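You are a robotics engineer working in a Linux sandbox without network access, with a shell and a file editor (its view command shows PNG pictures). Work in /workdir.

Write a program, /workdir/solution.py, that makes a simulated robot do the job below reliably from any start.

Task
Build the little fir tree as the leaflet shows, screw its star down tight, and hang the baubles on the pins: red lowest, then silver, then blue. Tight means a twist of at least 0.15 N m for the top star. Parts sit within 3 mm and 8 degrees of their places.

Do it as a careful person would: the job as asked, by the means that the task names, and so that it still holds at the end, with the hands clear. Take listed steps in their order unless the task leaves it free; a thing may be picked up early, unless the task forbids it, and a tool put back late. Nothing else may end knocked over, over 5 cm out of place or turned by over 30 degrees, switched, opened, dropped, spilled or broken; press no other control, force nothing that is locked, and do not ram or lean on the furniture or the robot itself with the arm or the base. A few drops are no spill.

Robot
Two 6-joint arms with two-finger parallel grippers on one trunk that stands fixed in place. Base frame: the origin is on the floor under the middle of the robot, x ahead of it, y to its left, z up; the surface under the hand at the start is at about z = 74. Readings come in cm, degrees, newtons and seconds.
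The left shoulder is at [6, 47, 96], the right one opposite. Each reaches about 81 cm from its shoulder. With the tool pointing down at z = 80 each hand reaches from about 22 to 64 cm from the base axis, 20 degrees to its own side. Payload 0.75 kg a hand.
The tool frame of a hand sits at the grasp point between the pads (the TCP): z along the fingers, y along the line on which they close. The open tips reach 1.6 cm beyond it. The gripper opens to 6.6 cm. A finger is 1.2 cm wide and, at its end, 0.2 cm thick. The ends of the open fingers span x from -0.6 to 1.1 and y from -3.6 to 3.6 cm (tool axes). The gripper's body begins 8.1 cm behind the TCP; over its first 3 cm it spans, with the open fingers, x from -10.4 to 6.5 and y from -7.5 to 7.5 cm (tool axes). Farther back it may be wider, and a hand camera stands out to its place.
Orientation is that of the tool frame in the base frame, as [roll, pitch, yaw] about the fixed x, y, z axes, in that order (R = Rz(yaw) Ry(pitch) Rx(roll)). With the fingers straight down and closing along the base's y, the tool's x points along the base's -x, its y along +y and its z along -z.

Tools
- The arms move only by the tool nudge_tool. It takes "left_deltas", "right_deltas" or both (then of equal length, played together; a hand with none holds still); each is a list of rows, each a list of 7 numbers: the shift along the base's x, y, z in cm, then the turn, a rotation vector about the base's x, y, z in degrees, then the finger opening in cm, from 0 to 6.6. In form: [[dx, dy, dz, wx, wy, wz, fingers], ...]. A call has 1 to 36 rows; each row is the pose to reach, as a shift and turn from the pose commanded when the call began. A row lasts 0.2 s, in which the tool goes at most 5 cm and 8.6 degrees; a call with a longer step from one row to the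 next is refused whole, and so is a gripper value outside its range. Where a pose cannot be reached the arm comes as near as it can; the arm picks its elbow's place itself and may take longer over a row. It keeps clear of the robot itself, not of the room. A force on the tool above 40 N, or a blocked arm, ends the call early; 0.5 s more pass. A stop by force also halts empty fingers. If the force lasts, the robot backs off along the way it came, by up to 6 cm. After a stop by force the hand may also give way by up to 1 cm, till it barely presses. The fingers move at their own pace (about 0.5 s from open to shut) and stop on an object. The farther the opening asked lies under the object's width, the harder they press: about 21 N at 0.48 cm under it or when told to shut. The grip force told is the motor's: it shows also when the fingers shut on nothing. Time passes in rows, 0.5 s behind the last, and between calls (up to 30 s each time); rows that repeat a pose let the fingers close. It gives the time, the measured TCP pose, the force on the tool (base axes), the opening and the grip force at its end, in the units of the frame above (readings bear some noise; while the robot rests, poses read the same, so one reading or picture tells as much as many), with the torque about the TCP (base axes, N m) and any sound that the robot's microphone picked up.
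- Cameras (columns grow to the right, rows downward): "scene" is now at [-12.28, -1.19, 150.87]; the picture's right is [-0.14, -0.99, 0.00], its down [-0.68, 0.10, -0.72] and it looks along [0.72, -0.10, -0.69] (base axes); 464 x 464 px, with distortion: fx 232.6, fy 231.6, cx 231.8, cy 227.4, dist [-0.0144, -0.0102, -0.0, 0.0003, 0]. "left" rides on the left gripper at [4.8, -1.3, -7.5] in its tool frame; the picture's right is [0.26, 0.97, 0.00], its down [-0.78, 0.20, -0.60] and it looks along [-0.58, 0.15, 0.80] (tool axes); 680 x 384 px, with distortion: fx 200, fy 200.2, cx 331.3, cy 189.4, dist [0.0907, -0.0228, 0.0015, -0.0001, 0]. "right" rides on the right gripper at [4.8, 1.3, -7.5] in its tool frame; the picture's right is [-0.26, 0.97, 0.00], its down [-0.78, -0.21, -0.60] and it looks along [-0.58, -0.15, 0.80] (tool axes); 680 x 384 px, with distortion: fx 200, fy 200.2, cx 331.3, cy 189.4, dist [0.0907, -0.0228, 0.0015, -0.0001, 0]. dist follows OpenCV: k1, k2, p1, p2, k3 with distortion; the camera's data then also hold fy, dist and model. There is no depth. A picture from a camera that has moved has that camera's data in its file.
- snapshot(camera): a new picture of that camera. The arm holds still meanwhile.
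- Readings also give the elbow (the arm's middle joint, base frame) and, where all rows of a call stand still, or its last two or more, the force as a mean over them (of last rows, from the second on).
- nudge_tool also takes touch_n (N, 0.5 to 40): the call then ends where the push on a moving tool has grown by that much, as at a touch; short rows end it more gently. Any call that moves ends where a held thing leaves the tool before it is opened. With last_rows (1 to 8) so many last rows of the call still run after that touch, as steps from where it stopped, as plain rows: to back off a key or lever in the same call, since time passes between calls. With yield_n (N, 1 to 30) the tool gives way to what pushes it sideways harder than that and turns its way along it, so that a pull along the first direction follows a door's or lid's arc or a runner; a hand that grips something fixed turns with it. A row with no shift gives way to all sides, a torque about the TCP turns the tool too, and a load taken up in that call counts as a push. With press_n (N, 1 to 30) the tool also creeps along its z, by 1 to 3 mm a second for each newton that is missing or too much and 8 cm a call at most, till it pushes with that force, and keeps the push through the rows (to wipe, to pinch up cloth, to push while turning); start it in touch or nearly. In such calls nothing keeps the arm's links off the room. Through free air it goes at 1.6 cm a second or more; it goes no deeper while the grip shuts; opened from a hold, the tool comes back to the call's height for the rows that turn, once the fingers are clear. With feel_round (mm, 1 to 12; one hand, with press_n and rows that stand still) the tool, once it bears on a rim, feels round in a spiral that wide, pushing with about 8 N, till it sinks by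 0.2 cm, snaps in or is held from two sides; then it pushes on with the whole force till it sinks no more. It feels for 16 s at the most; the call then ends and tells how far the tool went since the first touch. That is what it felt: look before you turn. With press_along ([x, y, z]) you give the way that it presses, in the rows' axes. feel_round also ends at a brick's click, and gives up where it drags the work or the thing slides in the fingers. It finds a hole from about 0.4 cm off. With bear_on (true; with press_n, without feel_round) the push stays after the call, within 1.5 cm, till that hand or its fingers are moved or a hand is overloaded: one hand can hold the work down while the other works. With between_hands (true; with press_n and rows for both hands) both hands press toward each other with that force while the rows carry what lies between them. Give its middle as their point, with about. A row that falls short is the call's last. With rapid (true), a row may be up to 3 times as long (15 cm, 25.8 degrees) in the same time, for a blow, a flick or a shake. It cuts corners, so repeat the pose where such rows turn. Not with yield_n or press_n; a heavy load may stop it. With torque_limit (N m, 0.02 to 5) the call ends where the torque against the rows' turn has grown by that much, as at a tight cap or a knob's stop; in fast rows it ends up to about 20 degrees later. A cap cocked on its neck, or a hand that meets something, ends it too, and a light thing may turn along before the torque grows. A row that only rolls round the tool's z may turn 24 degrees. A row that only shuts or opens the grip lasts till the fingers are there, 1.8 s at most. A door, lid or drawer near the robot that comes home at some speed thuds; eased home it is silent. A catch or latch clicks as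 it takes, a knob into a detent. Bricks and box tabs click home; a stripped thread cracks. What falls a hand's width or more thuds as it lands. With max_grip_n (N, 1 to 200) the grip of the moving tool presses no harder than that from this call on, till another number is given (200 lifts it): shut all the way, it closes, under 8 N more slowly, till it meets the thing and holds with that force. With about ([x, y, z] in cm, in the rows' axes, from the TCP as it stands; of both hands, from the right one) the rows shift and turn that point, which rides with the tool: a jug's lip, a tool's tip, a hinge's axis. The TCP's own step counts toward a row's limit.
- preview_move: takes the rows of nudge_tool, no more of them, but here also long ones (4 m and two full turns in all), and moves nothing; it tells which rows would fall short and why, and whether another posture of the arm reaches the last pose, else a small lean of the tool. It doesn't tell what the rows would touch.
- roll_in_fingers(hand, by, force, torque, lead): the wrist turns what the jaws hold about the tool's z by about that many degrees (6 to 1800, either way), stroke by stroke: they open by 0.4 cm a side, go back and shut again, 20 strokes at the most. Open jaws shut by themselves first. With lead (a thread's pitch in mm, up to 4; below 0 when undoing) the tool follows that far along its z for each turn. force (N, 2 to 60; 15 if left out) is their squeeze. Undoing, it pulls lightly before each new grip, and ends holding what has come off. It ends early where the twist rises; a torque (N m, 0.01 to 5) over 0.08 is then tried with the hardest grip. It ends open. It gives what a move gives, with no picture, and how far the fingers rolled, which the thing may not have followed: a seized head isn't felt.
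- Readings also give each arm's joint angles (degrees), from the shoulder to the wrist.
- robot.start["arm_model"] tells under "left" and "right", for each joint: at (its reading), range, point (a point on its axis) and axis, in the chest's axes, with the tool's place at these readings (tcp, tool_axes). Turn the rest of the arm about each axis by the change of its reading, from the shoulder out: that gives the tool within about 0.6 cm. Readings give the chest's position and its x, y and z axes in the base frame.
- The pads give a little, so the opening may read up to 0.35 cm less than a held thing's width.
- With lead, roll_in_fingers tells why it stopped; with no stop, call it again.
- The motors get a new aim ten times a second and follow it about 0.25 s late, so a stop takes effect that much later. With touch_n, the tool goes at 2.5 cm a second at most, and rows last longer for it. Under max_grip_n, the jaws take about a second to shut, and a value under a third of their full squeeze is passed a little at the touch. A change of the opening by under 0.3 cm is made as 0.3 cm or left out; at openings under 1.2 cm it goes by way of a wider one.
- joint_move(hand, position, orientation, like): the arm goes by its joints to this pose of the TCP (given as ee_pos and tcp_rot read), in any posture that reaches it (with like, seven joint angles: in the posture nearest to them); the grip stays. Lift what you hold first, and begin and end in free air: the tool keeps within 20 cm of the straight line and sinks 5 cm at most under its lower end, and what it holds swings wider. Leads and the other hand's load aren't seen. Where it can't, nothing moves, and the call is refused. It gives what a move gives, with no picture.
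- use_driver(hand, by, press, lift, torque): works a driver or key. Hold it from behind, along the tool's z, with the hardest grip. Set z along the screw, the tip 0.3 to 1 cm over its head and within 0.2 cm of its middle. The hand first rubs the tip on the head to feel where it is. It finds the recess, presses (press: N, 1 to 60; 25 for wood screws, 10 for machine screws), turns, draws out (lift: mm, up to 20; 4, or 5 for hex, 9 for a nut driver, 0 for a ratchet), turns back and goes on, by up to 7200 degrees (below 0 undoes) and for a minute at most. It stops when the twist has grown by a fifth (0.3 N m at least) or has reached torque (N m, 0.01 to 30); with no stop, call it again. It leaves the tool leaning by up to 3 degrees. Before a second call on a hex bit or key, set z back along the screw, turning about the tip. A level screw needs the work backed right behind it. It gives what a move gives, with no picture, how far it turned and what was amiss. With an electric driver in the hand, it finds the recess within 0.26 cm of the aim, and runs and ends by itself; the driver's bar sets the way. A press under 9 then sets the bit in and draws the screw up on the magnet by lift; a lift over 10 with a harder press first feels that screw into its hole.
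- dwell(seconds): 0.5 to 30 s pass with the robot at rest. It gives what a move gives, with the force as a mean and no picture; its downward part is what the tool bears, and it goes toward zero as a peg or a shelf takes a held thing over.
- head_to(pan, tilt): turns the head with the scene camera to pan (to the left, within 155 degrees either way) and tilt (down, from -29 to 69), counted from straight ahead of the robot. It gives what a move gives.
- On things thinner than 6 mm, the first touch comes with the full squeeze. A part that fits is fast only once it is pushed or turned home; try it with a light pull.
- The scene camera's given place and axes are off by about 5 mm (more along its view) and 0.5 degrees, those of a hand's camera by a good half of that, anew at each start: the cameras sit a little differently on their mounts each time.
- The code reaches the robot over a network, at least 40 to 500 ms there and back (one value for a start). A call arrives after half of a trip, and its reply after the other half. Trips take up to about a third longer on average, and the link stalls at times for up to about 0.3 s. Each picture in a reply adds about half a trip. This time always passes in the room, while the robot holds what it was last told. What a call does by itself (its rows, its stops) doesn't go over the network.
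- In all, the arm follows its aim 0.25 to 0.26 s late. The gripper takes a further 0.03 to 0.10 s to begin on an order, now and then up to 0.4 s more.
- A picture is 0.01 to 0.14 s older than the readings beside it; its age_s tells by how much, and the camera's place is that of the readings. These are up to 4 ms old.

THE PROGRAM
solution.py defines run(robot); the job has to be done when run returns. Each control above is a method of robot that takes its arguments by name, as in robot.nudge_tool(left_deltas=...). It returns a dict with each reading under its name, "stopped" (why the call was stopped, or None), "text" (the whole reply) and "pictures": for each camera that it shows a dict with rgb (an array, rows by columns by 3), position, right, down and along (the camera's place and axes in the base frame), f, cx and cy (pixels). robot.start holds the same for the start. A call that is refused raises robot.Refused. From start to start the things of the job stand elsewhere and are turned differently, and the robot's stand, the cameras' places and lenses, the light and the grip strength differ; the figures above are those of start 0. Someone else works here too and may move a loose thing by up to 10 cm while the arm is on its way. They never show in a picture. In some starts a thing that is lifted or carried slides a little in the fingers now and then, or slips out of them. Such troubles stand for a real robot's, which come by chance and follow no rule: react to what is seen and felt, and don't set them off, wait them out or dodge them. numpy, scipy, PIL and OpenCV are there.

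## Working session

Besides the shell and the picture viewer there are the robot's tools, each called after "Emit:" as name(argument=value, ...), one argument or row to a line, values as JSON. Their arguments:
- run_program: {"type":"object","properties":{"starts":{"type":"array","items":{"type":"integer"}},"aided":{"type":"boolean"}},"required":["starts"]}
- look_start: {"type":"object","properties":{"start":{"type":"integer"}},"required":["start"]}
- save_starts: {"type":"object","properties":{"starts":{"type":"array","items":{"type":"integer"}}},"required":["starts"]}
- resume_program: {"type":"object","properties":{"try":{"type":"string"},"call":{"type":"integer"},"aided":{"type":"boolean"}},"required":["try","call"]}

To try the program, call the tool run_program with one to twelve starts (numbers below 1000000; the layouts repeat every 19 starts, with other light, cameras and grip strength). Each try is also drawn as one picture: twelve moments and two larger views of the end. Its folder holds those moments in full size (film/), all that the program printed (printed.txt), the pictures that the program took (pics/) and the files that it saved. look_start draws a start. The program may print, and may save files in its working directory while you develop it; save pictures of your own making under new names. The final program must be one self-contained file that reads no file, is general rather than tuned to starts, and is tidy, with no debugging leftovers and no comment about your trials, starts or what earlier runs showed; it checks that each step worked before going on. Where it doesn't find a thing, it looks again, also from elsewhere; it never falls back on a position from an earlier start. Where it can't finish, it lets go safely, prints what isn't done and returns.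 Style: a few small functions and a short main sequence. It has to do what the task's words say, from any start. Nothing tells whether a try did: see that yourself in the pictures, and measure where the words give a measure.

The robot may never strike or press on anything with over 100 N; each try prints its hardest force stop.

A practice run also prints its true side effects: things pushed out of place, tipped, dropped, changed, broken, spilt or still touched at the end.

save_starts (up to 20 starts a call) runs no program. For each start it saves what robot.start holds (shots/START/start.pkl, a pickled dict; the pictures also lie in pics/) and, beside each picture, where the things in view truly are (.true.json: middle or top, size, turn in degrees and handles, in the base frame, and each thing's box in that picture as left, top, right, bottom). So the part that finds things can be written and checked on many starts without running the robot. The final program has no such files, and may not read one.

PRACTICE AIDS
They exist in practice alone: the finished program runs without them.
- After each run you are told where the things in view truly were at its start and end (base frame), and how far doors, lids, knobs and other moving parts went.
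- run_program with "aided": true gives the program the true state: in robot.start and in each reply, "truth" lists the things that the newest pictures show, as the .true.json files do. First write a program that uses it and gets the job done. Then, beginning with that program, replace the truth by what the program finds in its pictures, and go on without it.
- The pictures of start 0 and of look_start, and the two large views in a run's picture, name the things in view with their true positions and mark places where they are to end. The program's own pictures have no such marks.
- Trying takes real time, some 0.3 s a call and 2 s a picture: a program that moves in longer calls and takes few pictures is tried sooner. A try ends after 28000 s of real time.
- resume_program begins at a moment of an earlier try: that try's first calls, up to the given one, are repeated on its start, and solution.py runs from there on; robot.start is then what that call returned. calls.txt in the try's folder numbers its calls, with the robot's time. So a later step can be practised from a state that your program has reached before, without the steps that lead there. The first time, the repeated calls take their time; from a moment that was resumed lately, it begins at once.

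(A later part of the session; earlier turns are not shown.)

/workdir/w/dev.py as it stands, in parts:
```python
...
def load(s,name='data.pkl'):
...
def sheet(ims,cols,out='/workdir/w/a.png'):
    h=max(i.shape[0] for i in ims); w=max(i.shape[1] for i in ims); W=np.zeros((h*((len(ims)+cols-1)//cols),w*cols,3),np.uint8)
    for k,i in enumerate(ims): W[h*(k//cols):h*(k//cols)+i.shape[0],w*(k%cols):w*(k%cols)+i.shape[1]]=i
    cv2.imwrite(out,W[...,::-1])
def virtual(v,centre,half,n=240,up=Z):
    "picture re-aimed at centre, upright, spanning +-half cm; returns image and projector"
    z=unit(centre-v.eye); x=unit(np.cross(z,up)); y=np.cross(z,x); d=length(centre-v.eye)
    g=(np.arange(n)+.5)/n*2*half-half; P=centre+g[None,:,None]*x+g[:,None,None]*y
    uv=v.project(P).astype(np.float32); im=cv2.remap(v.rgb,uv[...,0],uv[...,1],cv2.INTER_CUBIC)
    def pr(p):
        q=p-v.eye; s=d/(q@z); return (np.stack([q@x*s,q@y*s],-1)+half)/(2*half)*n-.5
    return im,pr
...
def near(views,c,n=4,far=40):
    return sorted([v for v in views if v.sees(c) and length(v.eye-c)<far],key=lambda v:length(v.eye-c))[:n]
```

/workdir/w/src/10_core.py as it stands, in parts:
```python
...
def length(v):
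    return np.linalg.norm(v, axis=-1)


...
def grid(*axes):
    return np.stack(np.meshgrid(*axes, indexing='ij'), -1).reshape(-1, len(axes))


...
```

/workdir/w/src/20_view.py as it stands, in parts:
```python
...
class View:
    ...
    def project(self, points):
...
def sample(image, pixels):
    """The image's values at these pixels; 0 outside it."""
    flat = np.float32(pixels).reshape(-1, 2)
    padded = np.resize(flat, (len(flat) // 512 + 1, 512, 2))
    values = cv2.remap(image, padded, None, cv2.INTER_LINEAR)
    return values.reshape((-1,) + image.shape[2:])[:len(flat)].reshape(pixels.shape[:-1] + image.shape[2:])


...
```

```bash
cd /workdir && cat w/src/15_room.py w/src/20_view.py w/src/30_shapes.py
```

```text
# ----------------------------------------------------------- keeping clear

def box(xs, ys, zs):
    return grid(xs, ys, zs).astype(float)


class Hull:
    """A convex solid."""

    def __init__(self, corners):
        hull = ConvexHull(corners)
        self.corners = hull.points[hull.vertices]
        self.planes = np.unique(hull.equations.round(3), axis=0).astype(np.float32)

    def gap(self, points):
        return (points @ self.planes[:, :3].T + self.planes[:, 3]).max(-1)

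    def crossed(self, eye, rays, margin):
        """Which rays from the eye pass through it."""
        rates = rays @ self.planes[:, :3].T
        ranges = (margin - self.planes[:, :3] @ eye - self.planes[:, 3]) / (rates + 1e-9)
        return np.where(rates < 0, ranges, 0).max(-1) < np.where(rates >= 0, ranges, np.inf).min(-1)


FINGER = Hull(np.r_[box([-0.15, 0.8], [0, 0.2], [1.6]), box([-2, 2.05], [0.25, 2.15], [-3]),
                    box([-2.8, 2.7], [0.35, 2.7], [-5]), box([-2.2, 2.2], [0.2, 3.3], [-8.1])])
BODY = [Hull(box([-3.7, 3.1], [-7.5, 7.5], [-10, -8.1])),
        Hull(np.r_[box([-10.4], [-2.3, 2.3], [-9.6]), box([-11.6, 1.2], [-2.4, 2.4], [-13.3, -12])]),
        Hull(box([3, 6.5], [-2.5, 2.5], [-9, -6.5])),
        Hull(box([-4, 3], [-3, 3], [-23, -10]))]


def hand_corners(opening):
    finger = FINGER.corners + [0, opening / 2, 0]
    return [finger, finger * [1, -1, 1]] + [hull.corners for hull in BODY]


def hand_gap(poses, opening, balls):
    """How far a hand at each of these poses stays from the balls (x, y, z, radius)."""
    local = carry(inverse(poses), balls[:, :3]).astype(np.float32)
    local[..., 1] = np.abs(local[..., 1])
    gaps = [hull.gap(local) for hull in BODY] + [FINGER.gap(local - np.float32([0, opening / 2, 0]))]
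    return (np.min(gaps, 0) - balls[:, 3]).min(-1)
# ---------------------------------------------------------------- pictures

class View:
    """A hand camera's picture and where it was taken from."""

    def __init__(self, picture, arm):
        self.arm, self.rgb = arm, np.asarray(picture['rgb'], np.uint8)
        self.focal = np.array([picture['f'], picture['fy']])
        self.centre = np.array([picture['cx'], picture['cy']])
        self.distortion = np.array(picture['dist'], float)
        self.joints = arm.backward(camera_pose(picture) @ inverse(arm.given_mount))
        self.width, self.maps = arm.width, {}
        self.locate()

    def locate(self):
        self.tool = self.arm.pose_at(self.joints)
        self.pose = self.tool @ self.arm.mount
        self.eye = place(self.pose)

    def project(self, points):
        local = (points - self.eye) @ self.pose[:3, :3]
        flat = local[..., :2] / np.maximum(local[..., 2:], 1e-3)
        r2 = (flat ** 2).sum(-1, keepdims=True)
        k1, k2, p1, p2, k3 = self.distortion
        inner = np.minimum(r2, 3.2)
        pixels = flat * (1 + inner * (k1 + inner * (k2 + inner * k3)) + 2 * (flat @ [p2, p1])[..., None]) + r2 * [p2, p1]
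        return np.where(r2 < 3.2, pixels * self.focal + self.centre, -1000.0)

    def rays(self, pixels):
        """Directions of pixels in the camera's own frame."""
        flat = cv2.undistortPoints(((pixels - self.centre) / self.focal)[:, None], np.eye(3), self.distortion)
        return unit(np.c_[flat[:, 0], np.ones(len(pixels))])

    @property
    def clear(self):
        """1 where the hand's own fingers don't hide the view."""
        if 'clear' not in self.maps:
            height, width = self.rgb.shape[:2]
            rays = self.rays(grid(np.arange(0, height, 4) + 1.5, np.arange(0, width, 4) + 1.5)[:, ::-1])
            lens, hidden = self.arm.mount, False
            for side in (1, -1):
                eye, ways = place(lens) * [1, side, 1] - self.width / 2 * Y, rays @ lens[:3, :3].T * [1, side, 1]
                hidden = hidden | FINGER.crossed(eye, ways, margin=0.12)
            self.maps['clear'] = cv2.resize(np.uint8(~hidden).reshape(-1, (width + 3) // 4), (width, height))
        return self.maps['clear']

    def sees(self, points):
        return sample(self.clear, self.project(points)) > 0

    @property
    def colours(self):
        """The smoothed picture, with a fourth channel that is 1 where the fingers don't hide it."""
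        if 'colours' not in self.maps:
            self.maps['colours'] = np.dstack([cv2.GaussianBlur(np.float32(self.rgb), (0, 0), 0.6), self.clear])
        return self.maps['colours']

    def edge_map(self, blur):
        """Edge strength as a vector at twice the edge normal's angle; the third channel marks clear pixels."""
        if blur not in self.maps:
            rgb = cv2.GaussianBlur(np.float32(self.rgb), (0, 0), 0.8)
            level = cv2.blur(rgb.mean(2), (5, 5)) + 25
            dx, dy = (cv2.Sobel(rgb, -1, k, 1 - k) / 8 for k in (1, 0))
            xx, xy, yy = ((a * b).sum(2) for a, b in ((dx, dx), (dx, dy), (dy, dy)))
            field = np.dstack([xx - yy, 2 * xy]) * (self.clear / (xx + yy + (0.05 * level) ** 2))[..., None]
            self.maps[blur] = np.dstack([cv2.GaussianBlur(field, (0, 0), blur) if blur else field, self.clear])
        return self.maps[blur]


def sample(image, pixels):
    """The image's values at these pixels; 0 outside it."""
    flat = np.float32(pixels).reshape(-1, 2)
    padded = np.resize(flat, (len(flat) // 512 + 1, 512, 2))
    values = cv2.remap(image, padded, None, cv2.INTER_LINEAR)
    return values.reshape((-1,) + image.shape[2:])[:len(flat)].reshape(pixels.shape[:-1] + image.shape[2:])


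# ------------------------------------------------------------- calibration

def match_features(views):
    """Pairs of sightings of one spot: two view numbers and two rays each."""
    sift = cv2.SIFT_create(1500, contrastThreshold=0.01, enable_precise_upscale=True)
    found = []
    for view in views:
        grey = cv2.cvtColor(view.rgb, cv2.COLOR_RGB2GRAY)
        spots, codes = sift.detectAndCompute(grey, view.clear.astype(np.uint8))
        codes = np.sqrt(codes / codes.sum(1, keepdims=True))
        found.append((view.rays(np.array([spot.pt for spot in spots])), codes))
    pairs = []
    for i, j in itertools.combinations(range(len(views)), 2):
        (rays_i, codes_i), (rays_j, codes_j) = found[i], found[j]
        gap = 1 - codes_i @ codes_j.T
        best, two = gap.argmin(1), np.partition(gap, 1, axis=1)[:, :2]
        keep = (two[:, 0] < 0.6 * two[:, 1]) & (gap.argmin(0)[best] == np.arange(len(best)))
        if keep.sum() >= 8:
            pairs.append(np.c_[np.tile([i, j], (keep.sum(), 1)), rays_i[keep], rays_j[best[keep]]])
    return np.concatenate(pairs)


def sight_lines(views, pairs):
    poses = np.array([view.pose for view in views])
    first, second = poses[pairs[:, 0].astype(int)], poses[pairs[:, 1].astype(int)]
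    return (place(first), np.einsum('nij,nj->ni', first[:, :3, :3], pairs[:, 2:5]),
            place(second), np.einsum('nij,nj->ni', second[:, :3, :3], pairs[:, 5:8]))


def miss(views, pairs):
    """By how many degrees each pair's lines of sight miss one another."""
    eye_a, a, eye_b, b = sight_lines(views, pairs)
    across_a, across_b = np.cross(eye_b - eye_a, a), np.cross(eye_b - eye_a, b)
    return np.degrees((across_a * b).sum(1) / np.hypot(length(across_a), length(across_b)))


def calibrate(arms, views):
    """Finds the joint offsets and camera mounts that make the pictures agree."""
    pairs = match_features(views)
    spread = np.tile([1.5, 0.7, 0.7, 3, 3, 3] + [0.3] * 6, 2)

    def apply(x):
        for arm, values in zip(arms, x.reshape(2, 12)):
            arm.offsets, arm.mount = values[:6], moved(arm.given_mount, values[6:])
        for view in views:
            view.locate()
        return miss(views, pairs)

    x = np.zeros(24)
    for scale in np.geomspace(3, 0.1, 10).tolist() + [0.1] * 6:
        errors = apply(x)
        slopes = np.array([(apply(x + step) - errors) / 0.01 for step in 0.01 * np.eye(24)]).T
        weights = 1 / (1 + (errors / scale) ** 2) ** 2 / 0.3 ** 2
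        x = x - np.linalg.solve(slopes.T @ (slopes * weights[:, None]) + np.diag(spread ** -2),
                                slopes.T @ (weights * errors) + x / spread ** 2)
    return pairs[np.abs(apply(x)) < 0.2]


# ------------------------------------------------------------------ shapes
# A shape is a list of edge samples. A row holds a point, the edge's direction, the
# normals of the two faces that meet there, a radius (for round bodies) and a weight.

def edges(points, directions, face=0.0, other=0.0, radius=0.0, weight=1.0):
    rows = np.zeros((len(points), 14))
    rows[:, 0:3], rows[:, 3:6], rows[:, 6:9], rows[:, 9:12] = points, unit(directions), face, other
    rows[:, 12], rows[:, 13] = radius, weight
    return rows


def between(a, b, spacing):
    count = max(1, int(round(length(np.subtract(b, a)) / spacing)))
    return a + np.outer((np.arange(count) + 0.5) / count, np.subtract(b, a))


def rod(a, b, radius, spacing=0.3):
    points = between(a, b, spacing)
    return np.concatenate([edges(points, np.subtract(b, a), radius=r) for r in (radius, -radius)])


def ball(radius, count=40):
    return edges(np.zeros((count, 3)), directions(count), radius=radius)


def directions(count):
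    """Evenly spread unit vectors."""
    k = np.arange(count)
    z = 1 - (2 * k + 1) / count
    return np.c_[np.sqrt(1 - z * z) * np.cos(2.39996 * k), np.sqrt(1 - z * z) * np.sin(2.39996 * k), z]


def rim(radius, z, rise, other_rise, count=20, weight=1.0):
    """A circular edge between two faces whose normals rise by so many degrees."""
    out = circle(1, 0, count)
    faces = [out * np.cos(a) + Z * np.sin(a) for a in np.radians([rise, other_rise])]
    return edges(circle(radius, z, count), np.cross(Z, out), *faces, weight=weight)


def contour(corners, z, up, spacing, walls=True, weight=1.0):
    """The edges of a level face, given anticlockwise; `up` is 1 or -1."""
    corners = np.c_[corners, np.full(len(corners), z)]
    sides = zip(corners, np.roll(corners, -1, 0))
    return np.concatenate([edges(between(a, b, spacing), b - a, up * Z, unit(np.cross(b - a, Z)) if walls else up * Z,
                                 weight=weight) for a, b in sides])


def slab(corners, low, high, spacing):
    return np.r_[contour(corners, high, 1, spacing), contour(corners, low, -1, spacing)]


def posed(shape, pose):
    vectors = shape[:, 3:12].reshape(-1, 3) @ pose[:3, :3].T
    return np.c_[carry(pose, shape[:, :3]), vectors.reshape(-1, 9), shape[:, 12:]]


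def mirrored(half):
    """A full outline from its first quarter."""
    right = np.r_[np.array(half) * [1, -1], np.array(half)[::-1]]
    return np.r_[right, -right]


def outline(shape, poses, eye):
    """Where the edges show from `eye`: points, directions across and along them, and weights."""
    sight = unit(carry(inverse(poses), eye[None]) - shape[:, :3])
    facing = np.maximum((sight * shape[:, 6:9]).sum(-1), (sight * shape[:, 9:12]).sum(-1))
    weights = shape[:, 13] * ((facing > 0.05) | (shape[:, 12] != 0))
    across = unit(np.cross(shape[:, 3:6], sight))
    axes = np.swapaxes(poses[..., :3, :3], -1, -2)
    points = carry(poses, shape[:, :3] + shape[:, 12:13] * across)
    return points, across @ axes, np.cross(sight, across) @ axes, weights


def evidence(shape, poses, views, blur=0):
    """How well the pictures show the shape at each pose (up to 1), and how many views of it that rests on."""
    total, count = 0.0, 0.0
    for view in views:
        points, _, along, weights = outline(shape, poses, view.eye)
        pixels = view.project(points)
        run = unit(view.project(points + 0.05 * along) - pixels)
        found = sample(view.edge_map(blur), pixels)
        weights = weights * found[..., 2] * np.minimum(1, 20 / length(points - view.eye)) ** 2
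        match = found[..., 0] * (run[..., 1] ** 2 - run[..., 0] ** 2) - found[..., 1] * 2 * run[..., 0] * run[..., 1]
        total, count = total + (weights * match).sum(-1), count + weights.sum(-1)
    whole = 0.6 * shape[:, 13].sum()
    return total / (count + 0.4 * whole), count / whole


def edge_offsets(shape, pose, view, reach):
    """For each edge in sight: its point, the way across it, how far that way it is seen, and a weight."""
    points, across, along, weights = outline(shape, pose, view.eye)
    pixel = length(points - view.eye) / view.focal[0]
    steps = np.maximum(reach, 1.8 * pixel)[:, None] * np.linspace(-1.5, 1.5, 25)
    probes = points[:, None] + steps[..., None] * across[:, None]
    colours = sum(sample(view.colours, view.project(probes + (k * pixel[:, None] * along)[:, None])) for k in (-1, 0, 1)) / 3
    slope = length(colours[:, 2:, :3] - colours[:, :-2, :3]) * (colours[:, 2:, 3] * colours[:, :-2, 3] > 0.99)
    slope *= (pixel / (steps[:, 2] - steps[:, 0]))[:, None] / (colours[:, 10:15, :3].mean((1, 2))[:, None] + 25)
    inner = slope[:, 1:-1]
    peaks = (inner > slope[:, :-2]) & (inner >= slope[:, 2:]) & (slope[:, :-2] * slope[:, 2:] > 0)
    merit = peaks * inner / (inner + 0.06) * np.exp(-np.linspace(-1.25, 1.25, 21) ** 2)
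    row, best = np.arange(len(points)), merit.argmax(1)
    before, top, after = (slope[row, best + k] for k in range(3))
    fine = 0.5 * (after - before) / np.maximum(2 * top - before - after, 1e-6)
    offsets = steps[row, best + 2] + fine * (steps[:, 1] - steps[:, 0])
    weights = weights * merit[row, best] ** 2 / pixel ** 2
    keep = weights > 0
    return points[keep], across[keep], offsets[keep], weights[keep]


def fit(shape, pose, views, spread=(1, 1, 1, 30, 30, 30), reach=0.5, rounds=10):
    """Moves the pose until the shape's edges lie on those in the pictures, within about `spread` of the guess."""
    guess, stiffness = pose, np.asarray(spread, float) ** -2.0
    for tolerance in np.geomspace(reach, 0.08, rounds):
        points, across, offsets, weights = map(np.concatenate, zip(*[edge_offsets(shape, pose, view, tolerance) for view in views]))
        slopes = np.c_[across, np.radians(np.cross(points - place(pose), across))]
        strain, step = difference(pose, guess), np.zeros(6)
        for scale in (1.0, 0.5, 0.35):
            trust = 0.2 * weights / (1 + ((offsets - slopes @ step) / (scale * tolerance)) ** 2)
            step = np.linalg.solve(slopes.T @ (slopes * trust[:, None]) + np.diag(stiffness),
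                                   slopes.T @ (trust * offsets) - stiffness * strain)
        pose = moved(pose, step)
    return pose
```

```bash
cd /workdir && cat w/dev.py w/models0.py w/t.py w/fitpar.py w/e2.py w/e3.py && head -c 1500 w/cal.py && tail -c 800 w/cal.py; ls runs | tail -40; df -h /workdir | tail -1
```

```text
import pickle,time,glob,sys,os
for f in sorted(glob.glob('/workdir/w/src/*.py')): exec(compile(open(f).read(),f,'exec'))
np.set_printoptions(precision=2, suppress=True, linewidth=200)
warnings.simplefilter('ignore')
class Fake: pass
def load(s,name='data.pkl'):
    f=sorted(glob.glob(f'/workdir/runs/*_start{s}/{name}'))[-1]; D=pickle.load(open(f,'rb'))
    rb=Fake(); rb.start=D.get('start') or pickle.load(open(f'/workdir/shots/{s}/start.pkl','rb'))
    arms=[Arm(rb,'left'),Arm(rb,'right')]
    for a,(o,m) in zip(arms,D['cal']): a.offsets,a.mount=o,m
    views=[]
    for e in D['log']:
        a=arms[e['arm']=='right']; a.width=e['width']; v=View(e['pic'],a); v.tag=e['tag']; v.e=e; views.append(v)
    return D,arms,views
def sheet(ims,cols,out='/workdir/w/a.png'):
    h=max(i.shape[0] for i in ims); w=max(i.shape[1] for i in ims); W=np.zeros((h*((len(ims)+cols-1)//cols),w*cols,3),np.uint8)
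    for k,i in enumerate(ims): W[h*(k//cols):h*(k//cols)+i.shape[0],w*(k%cols):w*(k%cols)+i.shape[1]]=i
    cv2.imwrite(out,W[...,::-1])
def virtual(v,centre,half,n=240,up=Z):
    "picture re-aimed at centre, upright, spanning +-half cm; returns image and projector"
    z=unit(centre-v.eye); x=unit(np.cross(z,up)); y=np.cross(z,x); d=length(centre-v.eye)
    g=(np.arange(n)+.5)/n*2*half-half; P=centre+g[None,:,None]*x+g[:,None,None]*y
    uv=v.project(P).astype(np.float32); im=cv2.remap(v.rgb,uv[...,0],uv[...,1],cv2.INTER_CUBIC)
    def pr(p):
        q=p-v.eye; s=d/(q@z); return (np.stack([q@x*s,q@y*s],-1)+half)/(2*half)*n-.5
    return im,pr
def dots(im,uv,c=(255,0,255),r=1):
    for u in np.reshape(uv,(-1,2)): 
        if np.all(abs(u)<5000): cv2.circle(im,(int(round(u[0]*8)),int(round(u[1]*8))),int(r*8),c,-1,cv2.LINE_AA,3)

def show(shape,pose,v,half=3,n=264,label=None):
    im,pr=virtual(v,place(pose),half,n); p,_,_,w=outline(shape,pose,v.eye); dots(im,pr(p[w>0]),r=.9)
    if label: cv2.putText(im,label,(2,12),0,.42,(255,255,0))
    return im
def near(views,c,n=4,far=40):
    return sorted([v for v in views if v.sees(c) and length(v.eye-c)<far],key=lambda v:length(v.eye-c))[:n]
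exec(open('/workdir/w/dev.py').read())
def bead(R=1.25,r=.9,h=.9,k=.5,hole=.65):
    return np.concatenate([rod(-k*Z,k*Z,R)]+[np.r_[rim(hole,s*h,s*90,s*90,16,1.5),rim(r,s*h,s*90,s*40,weight=.6),rim(R,s*k,s*40,0,weight=.8)] for s in (1,-1)])
def bough(L,pins,hole=.475,knee=.6,kw=1.25,a=.72,b=.79,aw=.8,pz=-.05,pr=.15):
    tip=np.array([[b*L,0],[a*L,-aw],[L-.15,-.5],[L-.15,.5],[a*L,aw]])
    end=contour(tip,.5,1,.4,False)
    if pins: end=np.r_[end,rod([L+.2,0,pz+.06],[L+1.7,0,pz+.5],pr,.4)]
    return np.r_[slab(mirrored([[1.4,1.5],[knee*L,kw],[L,.6]]),-.5,.5,.8),contour(mirrored([[hole,hole]]),.5,1,.25,False),end,posed(end,spin(2,180))]
LL={'longest bough':10.5,'long bough':8.9,'medium bough':7.3,'short bough':5.5,'shortest bough':3.7}
if __name__=='__main__':
  for s in range(19):
    D,arms,views=load(s); E={0:[],1:[]}
    for t in D['truth']:
        c=np.array(t['centre'])
        if t['tilt'] not in (0,180): continue
        if 'bead' in t['name']: sh=bead()
        elif 'bauble' in t['name']: sh=ball(1.3); c=c-[0,0,1.0]
        elif 'bough' in t['name']: sh=bough(LL[t['name']],LL[t['name']]>6); c[2]=t['foot_top_z'][0]+.5
        else: continue
        k=int('bough' not in t['name']); vs=near([v for v in views if v.arm is arms[k]],c,6)
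        T=fit(sh,upright(c,t['yaw']),vs); E[k].append(np.r_[place(T)-c,evidence(sh,T,vs)[0]])
    print(s,*[(np.median(E[k],0),np.std(E[k],0)[:3]) for k in E],arms[0].offsets[:3],arms[1].offsets[:3],sep=' ')
exec(open('/workdir/w/dev.py').read()); exec(open('/workdir/w/fitpar.py').read())
exec(open('/workdir/w/models0.py').read().split("if __name__")[0])
RG=pickle.load(open('w/rigid.pkl','rb')); I={}
for s in (1,10,12,14,15,16):
    D,arms,views=load(s)
    for t in D['truth']:
        c=np.array(t['centre']); n=t['name']
        if t['tilt'] not in (0,180) and 'star' not in n: continue
        if 'bauble' in n: c=c-[0,0,1.0]; n='bauble'
        if 'bough' in n: c[2]=t['foot_top_z'][0]+.5
        if 'stand' in n: c[2]=74
        T=RG[s]@upright(c,t['yaw']); vs=near(views,place(T),4,24)
        if 'stand' in n: vs=[v for v in views if v.tag=='post']+near(views,place(T)+[0,0,4],4,28)
        if vs: I.setdefault(n,[]).append([T,vs])
def sleeve(R=1.5,h=1.3,hole=.65): return np.concatenate([rod(-h*Z,h*Z,R)]+[np.r_[rim(hole,s*h,s*90,s*90,16),rim(R,s*h,s*90,0,24)] for s in (1,-1)])
def bauble(R=1.3,cr=.4,ch=1.7,rz=2.45,rr=.75,w=.1,ax=0):
    c=circle(1,0,20); ring=np.concatenate([edges(rr*c,np.cross(Z,c),radius=r) for r in (w,-w)])
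    return np.r_[ball(R),rod(1.3*Z,1.6*Z,cr,.15),rim(cr,ch,90,0,10),posed(ring,shift(rz*Z)@spin(2,AX)@spin(0,90))]
def stand(R=5.9,r=5.7,h=4,f=.6,w=.45,k=18.1,k2=18.6,sr=.26,top=19.8):
    sq=mirrored([[w,w]]); post=[edges(np.c_[np.tile(c,(16,1)),np.linspace(5,17.8,16)],Z,X*np.sign(c[0]),Y*np.sign(c[1])) for c in sq]
    return np.concatenate(post+[rim(R,0,0,0,40),rim(R,f,0,30,40),rim(r,h,0,90,40),contour(sq,k,1,.3),rod(18.8*Z,19.6*Z,sr,.15),rim(.2,top,90,45,8)])
regress(bead,dict(R=1.25,r=.9,h=.9,k=.5,hole=.65),I['spacer bead'])
regress(sleeve,dict(R=1.5,h=1.3,hole=.65),I['trunk sleeve'])
for AX in (0,90): print(AX,np.mean([evidence(bauble(),*e)[0] for e in I['bauble']]))
AX=max((0,90),key=lambda a:globals().update(AX=a) or np.mean([evidence(bauble(),*e)[0] for e in I['bauble']]))
pb=regress(bauble,dict(R=1.3,cr=.4,ch=1.7,rz=2.45,rr=.75,w=.1),I['bauble'])
for n,L in LL.items():
    def b(L,**k): return bough(L,L>6,**k)
    regress(b,dict(L=L,hole=.475,knee=.6,kw=1.25,a=.72,b=.79,aw=.8,pz=-.05,pr=.15),I[n])
ps=regress(stand,dict(R=5.9,r=5.7,h=4,f=.6,w=.45,k=18.1,sr=.26,top=19.8),I['tree stand'],6,(.5,.5,.05,.2,.2,5))
ims=[]
for T,vs in I['tree stand'][:2]:
    for v in vs[-4:-1]: ims.append(show(stand(**ps),T,v,8,400))
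for T,vs in I['bauble'][:2]: ims.append(show(bauble(**pb),T,vs[0],3.5,400))
sheet(ims,4)
def regress(make,p0,inst,rounds=4,spread=(1,1,1,30,30,30)):
    "inst: list of [pose,views]; refines poses and params jointly"
    p=dict(p0); keys=list(p)
    for it in range(rounds):
        sh=make(**p); H=np.eye(len(keys))*30; g=np.zeros(len(keys))
        alt=[make(**{**p,k:p[k]+.002}) for k in keys]
        for e in inst:
            e[0]=T=fit(sh,e[0],e[1],spread,reach=.25,rounds=4); J=[];O=[];W=[]
            for v in e[1]:
                pts,ac,off,w=edge_offsets(sh,T,v,.12); allp=outline(sh,T,v.eye)[0]
                if not len(pts): continue
                idx=length(pts[:,None]-allp).argmin(1)
                d=[((outline(a,T,v.eye)[0][idx]-pts)*ac).sum(1)/.002 if len(a)==len(sh) else np.zeros(len(pts)) for a in alt]
                J.append(np.c_[np.array(d).T,ac,np.radians(np.cross(pts-place(T),ac))]); O.append(off); W.append(w/(1+(off/.08)**2))
            J,O,W=map(np.concatenate,(J,O,W)); A=J.T@(J*W[:,None]); b=J.T@(W*O); n=len(keys)
            A[n:,n:]+=np.diag(np.array(spread,float)**-2*5); K=A[:n,n:]@np.linalg.inv(A[n:,n:]); H+=A[:n,:n]-K@A[n:,:n]; g+=b[:n]-K@b[n:]
        st=np.clip(np.linalg.solve(H,g)*1.3,-.12,.12)
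        for k,s in zip(keys,st): p[k]=round(float(p[k]+s),3)
    print(make.__name__,p,'ev %.2f'%np.mean([evidence(make(**p),*e)[0] for e in inst]),len(inst)); return p
import pickle,time
warnings.simplefilter('ignore')
np.set_printoptions(precision=2, suppress=True, linewidth=200)
S=[(57,-33,88,-40,110),(55,-26,88,-85,120),(25,-21,88,-45,120),(36,-20,89,-30,115),(37,-42,88,-35,120),(25,-49,94,5,70),(30,-22,91,35,90),(54,-23,89,70,95),(57,-26,88,100,110),(59,-25,90,130,120),(41,-20,90,145,70),(57,-46,88,105,100),(46,-49,90,95,85),(28,-39,87,90,120)]
def run(robot):
    log=[]; truth={}; moves=[]
    def note(r):
        t=r.get('truth')
        if isinstance(t,dict): t=t.get('things',[])
        for x in t or []: truth[(x['name'],tuple(x['centre']))]=x
    note(robot.start)
    arms=[Arm(robot,'left'),Arm(robot,'right')]
    def park(a): return shift([30,30*a.sign,106])@pointing(-20*a.sign,85)
    for a in arms: a.jump(park(a))
    def snap(a,tag):
        r=robot.snapshot(camera=a.side); note(r); p=r['pictures'][a.side]
        log.append(dict(arm=a.side,tag=tag,pic=p,width=a.width,goal=a.goal,joints=a.joints,other=arms[a is arms[0]].joints,ow=arms[a is arms[0]].width))
        return View(p,a)
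    r=robot.snapshot(camera='scene'); note(r); scene=r['pictures']['scene']
    st=[t for t in truth.values() if t['name']=='tree stand'][0]['centre']
    balls=np.array([[st[0],st[1],z,1.0] for z in np.arange(78,94.1,1.5)]+[[st[0]+x,st[1]+y,76,2] for x,y,_ in circle(4,0,10)]+[[62+(z-74)*.35,st[1]+y,z,0] for z in range(74,102,3) for y in range(-28,22,3)])
    def clear(a,P): return np.minimum(hand_gap(P,6.6,balls),carry(P,np.concatenate(hand_corners(6.6)))[...,2].min(-1)-79)
    def go(a,T):
        best=None
        for d in (0,5,10,16,24,32):
            path=a.joint_path(a.solve(T),np.array([0,-d,0,0,d*.5,0])); c=clear(a,a.pose_at(path)).min()
            if a.slack(a.pose_at(path)).min()<-3: continue
            if best is None or c>best[0]+.05: best=(c,path)
            if c>2.5: break
        why=a.follow(np.r_[best[1],best[1][-1:]])
        moves.append((a.side,a.goal,a.joints,best[1][-1]-best[1][-2:][0]))
        if why: print('stopped',why)
    views=[]
    for a in arms:
        for s in S:
            T=shift([s[0],-s[1]*a.sign,s[2]])@pointing(-s[3]*a.sign,s[4])
            for k in range(8):
                if clear(a,T)>2.5: break
                T=shift([-.5,1.5*a.sign,.3])@T
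            go(a,T); views.append(snap(a,'survey'))
        top=np.array([st[0],st[1],90.])
        for h,p,roll,back in ((15,60,0,10),(45,45,-25,12),(80,65,0,9),(-10,75,30,9),(35,70,35,8)):
            for k in range(30):
                T=shift(top)@pointing(-h*a.sign,p-33)@shift([0,0,-back-9-k*.3])@spin(2,roll*a.sign)@inverse(shift([4.8,0,-7.5])@spin(1,-33))
                T=shift([0,k*.3*a.sign,0])@T
                if a.slack(T)>2 and clear(a,T)>2.5:
                    go(a,T); views.append(snap(a,'post')); break
        go(a,park(a))
    for a in arms:
        g=np.array([cv2.cvtColor(v.rgb,cv2.COLOR_RGB2GRAY) for v in views if v.arm is a])
        m=cv2.dilate((np.percentile(g,70,axis=0)<75).astype(np.uint8),np.ones((9,9)))==0
        for v in views:
            if v.arm is a: v.clear=m
    p=calibrate(arms,views)
    print(len(p),'med %.3f'%np.median(abs(miss(views,p))))
    rng=np.random.default_rng(1)
    for t in sorted(truth.values(),key=lambda t:(t['centre'][1]>0,t['centre'][0])):
        if t['name']=='tree stand': continue
        c=np.array(t['centre']); a=arms[0] if 'bough' in t['name'] else arms[1]
        if c[1]<-56: continue
        for dh in ((-45,45) if 'bough' not in t['name'] else (0,)):
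            for k in range(60):
                T=shift(c+[0,0,6+k*.05])@pointing(a.bearing(c)+dh+rng.normal()*k,80+rng.normal()*k*.4)@shift([1.5,0,0])
                if a.slack(T)>3 and clear(a,T)>0.5 and hand_gap(T,6.6,balls)>2: 
                    go(a,T); snap(a,t['name']); break
        if not 'bough' in t['name']: continue
    for a in arms: go(a,park(a))
    pickle.dump(dict(log=log,truth=list(truth.values()),moves=moves,scene=scene,cal=[(a.offsets,a.mount) for a in arms],pairs=p),open('data.pkl','wb'))
import pickle,time
warnings.simplefilter('ignore')
np.set_printoptions(precision=2, suppress=True, linewidth=200)
def run(robot):
    log=[]; arms=L,R=[Arm(robot,'left'),Arm(robot,'right')]; known_cal(robot,arms)
    def park(a): return shift([30,30*a.sign,106])@pointing(-20*a.sign,85)
    for a in arms: a.jump(park(a))
    def snap(a,tag):
        p=robot.snapshot(camera=a.side)['pictures'][a.side]
        log.append(dict(arm=a.side,tag=tag,pic=p,width=a.width,goal=a.goal,joints=a.joints,other=arms[a is arms[0]].joints,ow=arms[a is arms[0]].width))
    def go(a,T):
        p=a.joint_path(a.solve(T)); why=a.follow(np.r_[p,p[-1:]])
        if why: print('stop',why)
    C=np.array([35,-12,94.])
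    def cam(h,p,d,z):
        return shift(C+[0,0,z])@pointing(h,p)@shift([0,0,-d])@inverse(shift([4.8,-1.3,-7.5])@spin(1,-16))
    go(R,shift(C)@pointing(50,90))
    for T in (cam(-40,25,21,4),cam(-45,30,15,0)):
      print(L.slack(T),L.solve(T)); go(L,T)
      for w in (6.6,2.5):
        R.grip(w)
        for h in range(-100,201,30):
            if T[2,3]<99 and w==6.6 and not -10<h<110: continue
            go(R,shift(C)@pointing(h,90)); snap(L,'side')
    go(L,park(L))
    go(R,shift([38,-25,100])@pointing(20,55)); go(L,shift([38,25,100])@pointing(-20,55))
    for w in (6.6,5,4,3,2.5,2,1,0):
        for a in arms: a.grip(w); a.grip(w); snap(a,'own')
        print(w,R.width,L.width)
    # settling
    R.grip(6.6); rng=np.random.default_rng(0); S=[]
    for k in range(8):
        T=shift([34,-4,96]+rng.normal(size=3)*2)@pointing(58+rng.normal()*30,rng.uniform(50,80)); go(R,shift(rng.normal(size=3)*3+[0,0,3])@T); R.line(T,step=1.0); q=R.solve(T)
        for j in range(4):
            S.append((k,j,q,R.joints,R.backward(R.aim))); print(k,j,difference(R.pose,T),R.joints-q,R.force)
            if j==0: R.grip(6.6)
            elif j==1: R.follow([q,q])
            elif j==2: T=shift([0,0,-.8])@T; R.line(T,step=.2); q=R.solve(T)
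    pickle.dump(dict(log=log,S=S,cal=[(a.offsets,a.mount) for a in arms]),open('geo.pkl','wb'))
CAL={(28.0, 7.0, 106.0): [([-0.04, -0.001, -0.206, 1.094, 0.034, -0.933], [[0.256699, -0.775156, -0.577268, 4.686363], [0.966491, 0.205057, 0.154427, -1.18845], [-0.001333, -0.597566, 0.801819, -7.514151], [0.0, 0.0, 0.0, 1.0]]), ([-0.137, 0.224, -0.382, -0.836, 1.837, 0.989], [[-0.255845, -0.772821, -0.580768, 4.773875], [0.966712, -0.206608, -0.150933, 1.217084], [-0.003347, -0.600051, 0.799955, -7.642085], [0.0, 0.0, 0.0, 1.0]])], (39.0, 15.0, 97.0): [([-0.079, 0.215, 0.104, 0.034, -0.579, -2.093], [[0.255859, -0.782121, -0.568175, 4.296154], [0.966712, 0.205779, 0.152063, -1.006682], [-0.002013, -0.588168, 0.808736, -7.161441], [0.0, 0.0, 0.0, 1.0]]), ([1.625, 0.773, -0.714, -4.355, -0.35, 2.599], [[-0.258024, -0.774395, -0.577699, 5.060767], [0.966138, -0.207604, -0.153228, 1.117842], [-0.001273, -0.597673, 0.801739, -7.685518], [0.0, 0.0, 0.0, 1.0]])], (30.0, 19.0, 110.0): [([-0.511, 0.197, 0.167, 0.8, 0.096, -2.379], [[0.255696, -0.775546, -0.57719, 5.014337], [0.966754, 0.206592, 0.150684, -1.25706], [0.002381, -0.596531, 0.802587, -7.243385], [0.0, 0.0, 0.0, 1.0]]), ([0.901, 0.484, -0.134, -2.143, -0.658, 0.205], [[-0.255608, -0.772748, -0.580969, 4.528114], [0.966779, -0.205508, -0.152006, 1.373726], [-0.001931, -0.600522, 0.799606, -6.990931], [0.0, 0.0, 0.0, 1.0]])], (32.0, 16.0, 107.0): [([1.604, -0.124, -0.381, -3.53, 1.183, -1.676], [[0.253745, -0.771703, -0.583171, 4.828013], [0.967268, 0.203933, 0.151008, -1.08921], [0.002395, -0.6024, 0.798191, -7.375658], [82, -3.525, -1.171, 6.19], [[-0.257536, -0.778428, -0.572472, 4.778775], [0.966267, -0.208531, -0.151139, 0.872284], [-0.001727, -0.592084, 0.805874, -7.263157], [0.0, 0.0, 0.0, 1.0]])], (37.0, 19.0, 102.0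): [([-0.995, -0.323, 0.165, 2.094, 0.031, -0.88], [[0.256687, -0.772169, -0.581263, 4.43786], [0.966492, 0.206578, 0.152379, -1.082364], [0.002414, -0.6009, 0.799321, -7.115752], [0.0, 0.0, 0.0, 1.0]]), ([0.685, -0.124, 0.099, -1.014, -1.564, 4.368], [[-0.256551, -0.777327, -0.574408, 4.343507], [0.966499, -0.201546, -0.158928, 1.103741], [0.00777, -0.595938, 0.802993, -6.717361], [0.0, 0.0, 0.0, 1.0]])]}

def known_cal(robot,arms):
    k=min(CAL,key=lambda k:length(np.subtract(k,robot.start['left_ee_pos'])))
    for a,(o,m) in zip(arms,CAL[k]): a.offsets,a.mount=np.array(o),np.array(m)
002_start1
003_start4
004_start4
005_start4
006_start4
007_start4
008_start4
009_start4
010_start1
010_start3
010_start8
011_start1
011_start8
012_start18
013_start0
013_start1
013_start2
013_start3
013_start4
013_start5
013_start6
013_start7
013_start8
013_start9
014_start0
014_start10
014_start11
014_start12
014_start13
014_start14
014_start15
014_start16
014_start17
014_start18
014_start5
014_start9
015_start15
/dev/vda        252G  3.5G   78G   5% /
```

View /workdir/start0/pics/000_scene.png

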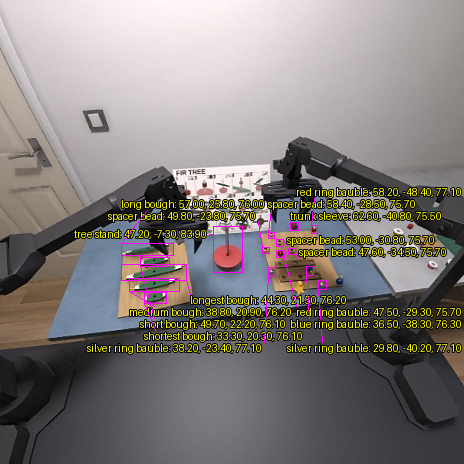

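```bash
cd /workdir && cat > w/t2.py <<'E'
exec(open('/workdir/w/dev.py').read())
RG=pickle.load(open('w/rigid.pkl','rb'))
for s in range(19):
    D,arms,views=load(s)
    print(s,len(views),[(t['name'],t['centre'],t.get('size'),t['tilt'],t['yaw']) for t in D['truth'] if 'star' in t['name'] or 'stand' in t['name']], len(D['truth']))
print(D['truth'][0])
E
python w/t2.py
```

```text
0 64 [('tree stand', [47.2, -7.3, 83.9], [11.8, 11.8, 19.8], 0, 31.0)] 17
1 61 [('tree stand', [43.0, 5.2, 83.9], [11.8, 11.8, 19.8], 0, -147.0)] 16
2 64 [('tree stand', [36.2, 5.9, 83.9], [11.8, 11.8, 19.8], 0, 58.0)] 17
3 61 [('tree stand', [43.0, 9.9, 83.9], [11.8, 11.8, 19.8], 0, 0.0)] 16
4 65 [('tree stand', [44.6, 9.4, 83.9], [11.8, 11.8, 19.8], 0, 158.0), ('top star', [62.5, -22.1, 75.7], [4.4, 2.4, 5.0], 102, -93.0)] 19
5 65 [('tree stand', [44.6, 3.1, 83.9], [11.8, 11.8, 19.8], 0, 85.0)] 18
6 62 [('tree stand', [49.3, 3.6, 83.9], [11.8, 11.8, 19.8], 0, 36.0)] 16
7 65 [('tree stand', [50.0, -1.7, 83.9], [11.8, 11.8, 19.8], 0, -129.0), ('top star', [39.2, -44.5, 75.7], [4.4, 2.4, 5.0], 102, 117.0)] 18
8 62 [('tree stand', [46.7, -3.4, 83.9], [11.8, 11.8, 19.8], 0, -160.0)] 16
9 62 [('tree stand', [46.5, 0.8, 83.9], [11.8, 11.8, 19.8], 0, -23.0)] 17
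10 61 [('tree stand', [43.8, 7.6, 83.9], [11.8, 11.8, 19.8], 0, 175.0)] 16
11 63 [('tree stand', [42.7, -2.2, 83.9], [11.8, 11.8, 19.8], 0, -101.0)] 16
12 61 [('tree stand', [45.4, 10.0, 83.9], [11.8, 11.8, 19.8], 0, 163.0)] 16
13 61 [('tree stand', [39.4, 13.5, 83.9], [11.8, 11.8, 19.8], 0, -29.0)] 16
14 61 [('tree stand', [44.8, 5.2, 83.9], [11.8, 11.8, 19.8], 0, 58.0)] 16
15 62 [('tree stand', [52.7, 4.3, 83.9], [11.8, 11.8, 19.8], 0, -55.0)] 16
16 62 [('tree stand', [39.6, 0.1, 83.9], [11.8, 11.8, 19.8], 0, 124.0)] 16
17 63 [('tree stand', [45.2, 3.8, 83.9], [11.8, 11.8, 19.8], 0, -38.0), ('tree stand', [41.4, 8.7, 83.9], [11.8, 11.8, 19.8], 0, -37.0)] 17
18 62 [('tree stand', [39.3, 5.3, 83.9], [11.8, 11.8, 19.8], 0, 156.0)] 16
{'name': 'tree stand', 'centre': [39.3, 5.3, 83.9], 'size': [11.8, 11.8, 19.8], 'yaw': 156.0, 'tilt': 0, 'foot_top_z': [74.0, 93.8]}
```

```bash
cd /workdir && cat > w/t2.py <<'E'
exec(open('/workdir/w/dev.py').read())
RG=pickle.load(open('w/rigid.pkl','rb'))
# top-down mosaics of right area, plus star located by colour
ims=[];S={}
for s in range(19):
    D,arms,views=load(s)
    P=grid(np.arange(22,75,.5),np.arange(-54,8,.5),np.arange(74.5,79,.5)); num=0;den=0
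    for v in views:
        c=sample(v.colours,v.project(P)); w=c[:,3]*(length(P-v.eye)<35)
        a=np.log((c[:,0]+8)/(c[:,1]+8)); b=np.log((c[:,2]+8)/(c[:,1]+8))
        num=num+w*((b<-.6)&(abs(a-.2)<.2)); den=den+w
    sc=num/(den+1); p=P[sc>.85*sc.max()].mean(0); S[s]=p
    vs=near(views,p,2)
    for v in vs:
        im=virtual(v,p,3.5,200)[0]; cv2.putText(im,f'{s} {length(v.eye-p):.0f}',(2,12),0,.45,(255,255,255)); ims.append(im)
    print(s,p,sc.max())
pickle.dump(S,open('w/stars.pkl','wb'))
sheet(ims,8)
E
python w/t2.py
```

```text
0 [ 30.15 -31.97  75.46] 0.9166667
1 [ 59.95 -31.62  75.14] 0.9285714
2 [ 53.58 -29.21  75.56] 0.95238096
3 [ 34.33 -28.81  75.92] 0.93333334
4 [ 62.39 -21.71  75.53] 0.95
5 [ 36.8  -43.43  75.62] 0.9285714
6 [ 54.95 -39.9   75.66] 0.9411765
7 [ 39.2  -44.57  75.61] 0.93333334
8 [ 47.84 -19.38  75.49] 0.94736844
9 [ 42.85 -38.48  75.1 ] 0.93333334
10 [ 37.43 -23.61  76.01] 0.9285714
11 [ 59.22 -41.6   75.39] 0.9230769
12 [ 53.25 -25.66  75.62] 0.95238096
13 [ 47.34 -22.57  75.84] 0.9411765
14 [ 34.13 -35.39  75.41] 0.91256833
15 [ 58.7  -39.19  75.68] 0.9285714
16 [ 51.22 -38.04  75.61] 0.9241706
17 [ 53.57 -14.98  76.11] 0.9444444
18 [ 48.96 -33.98  75.78] 0.9375
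```

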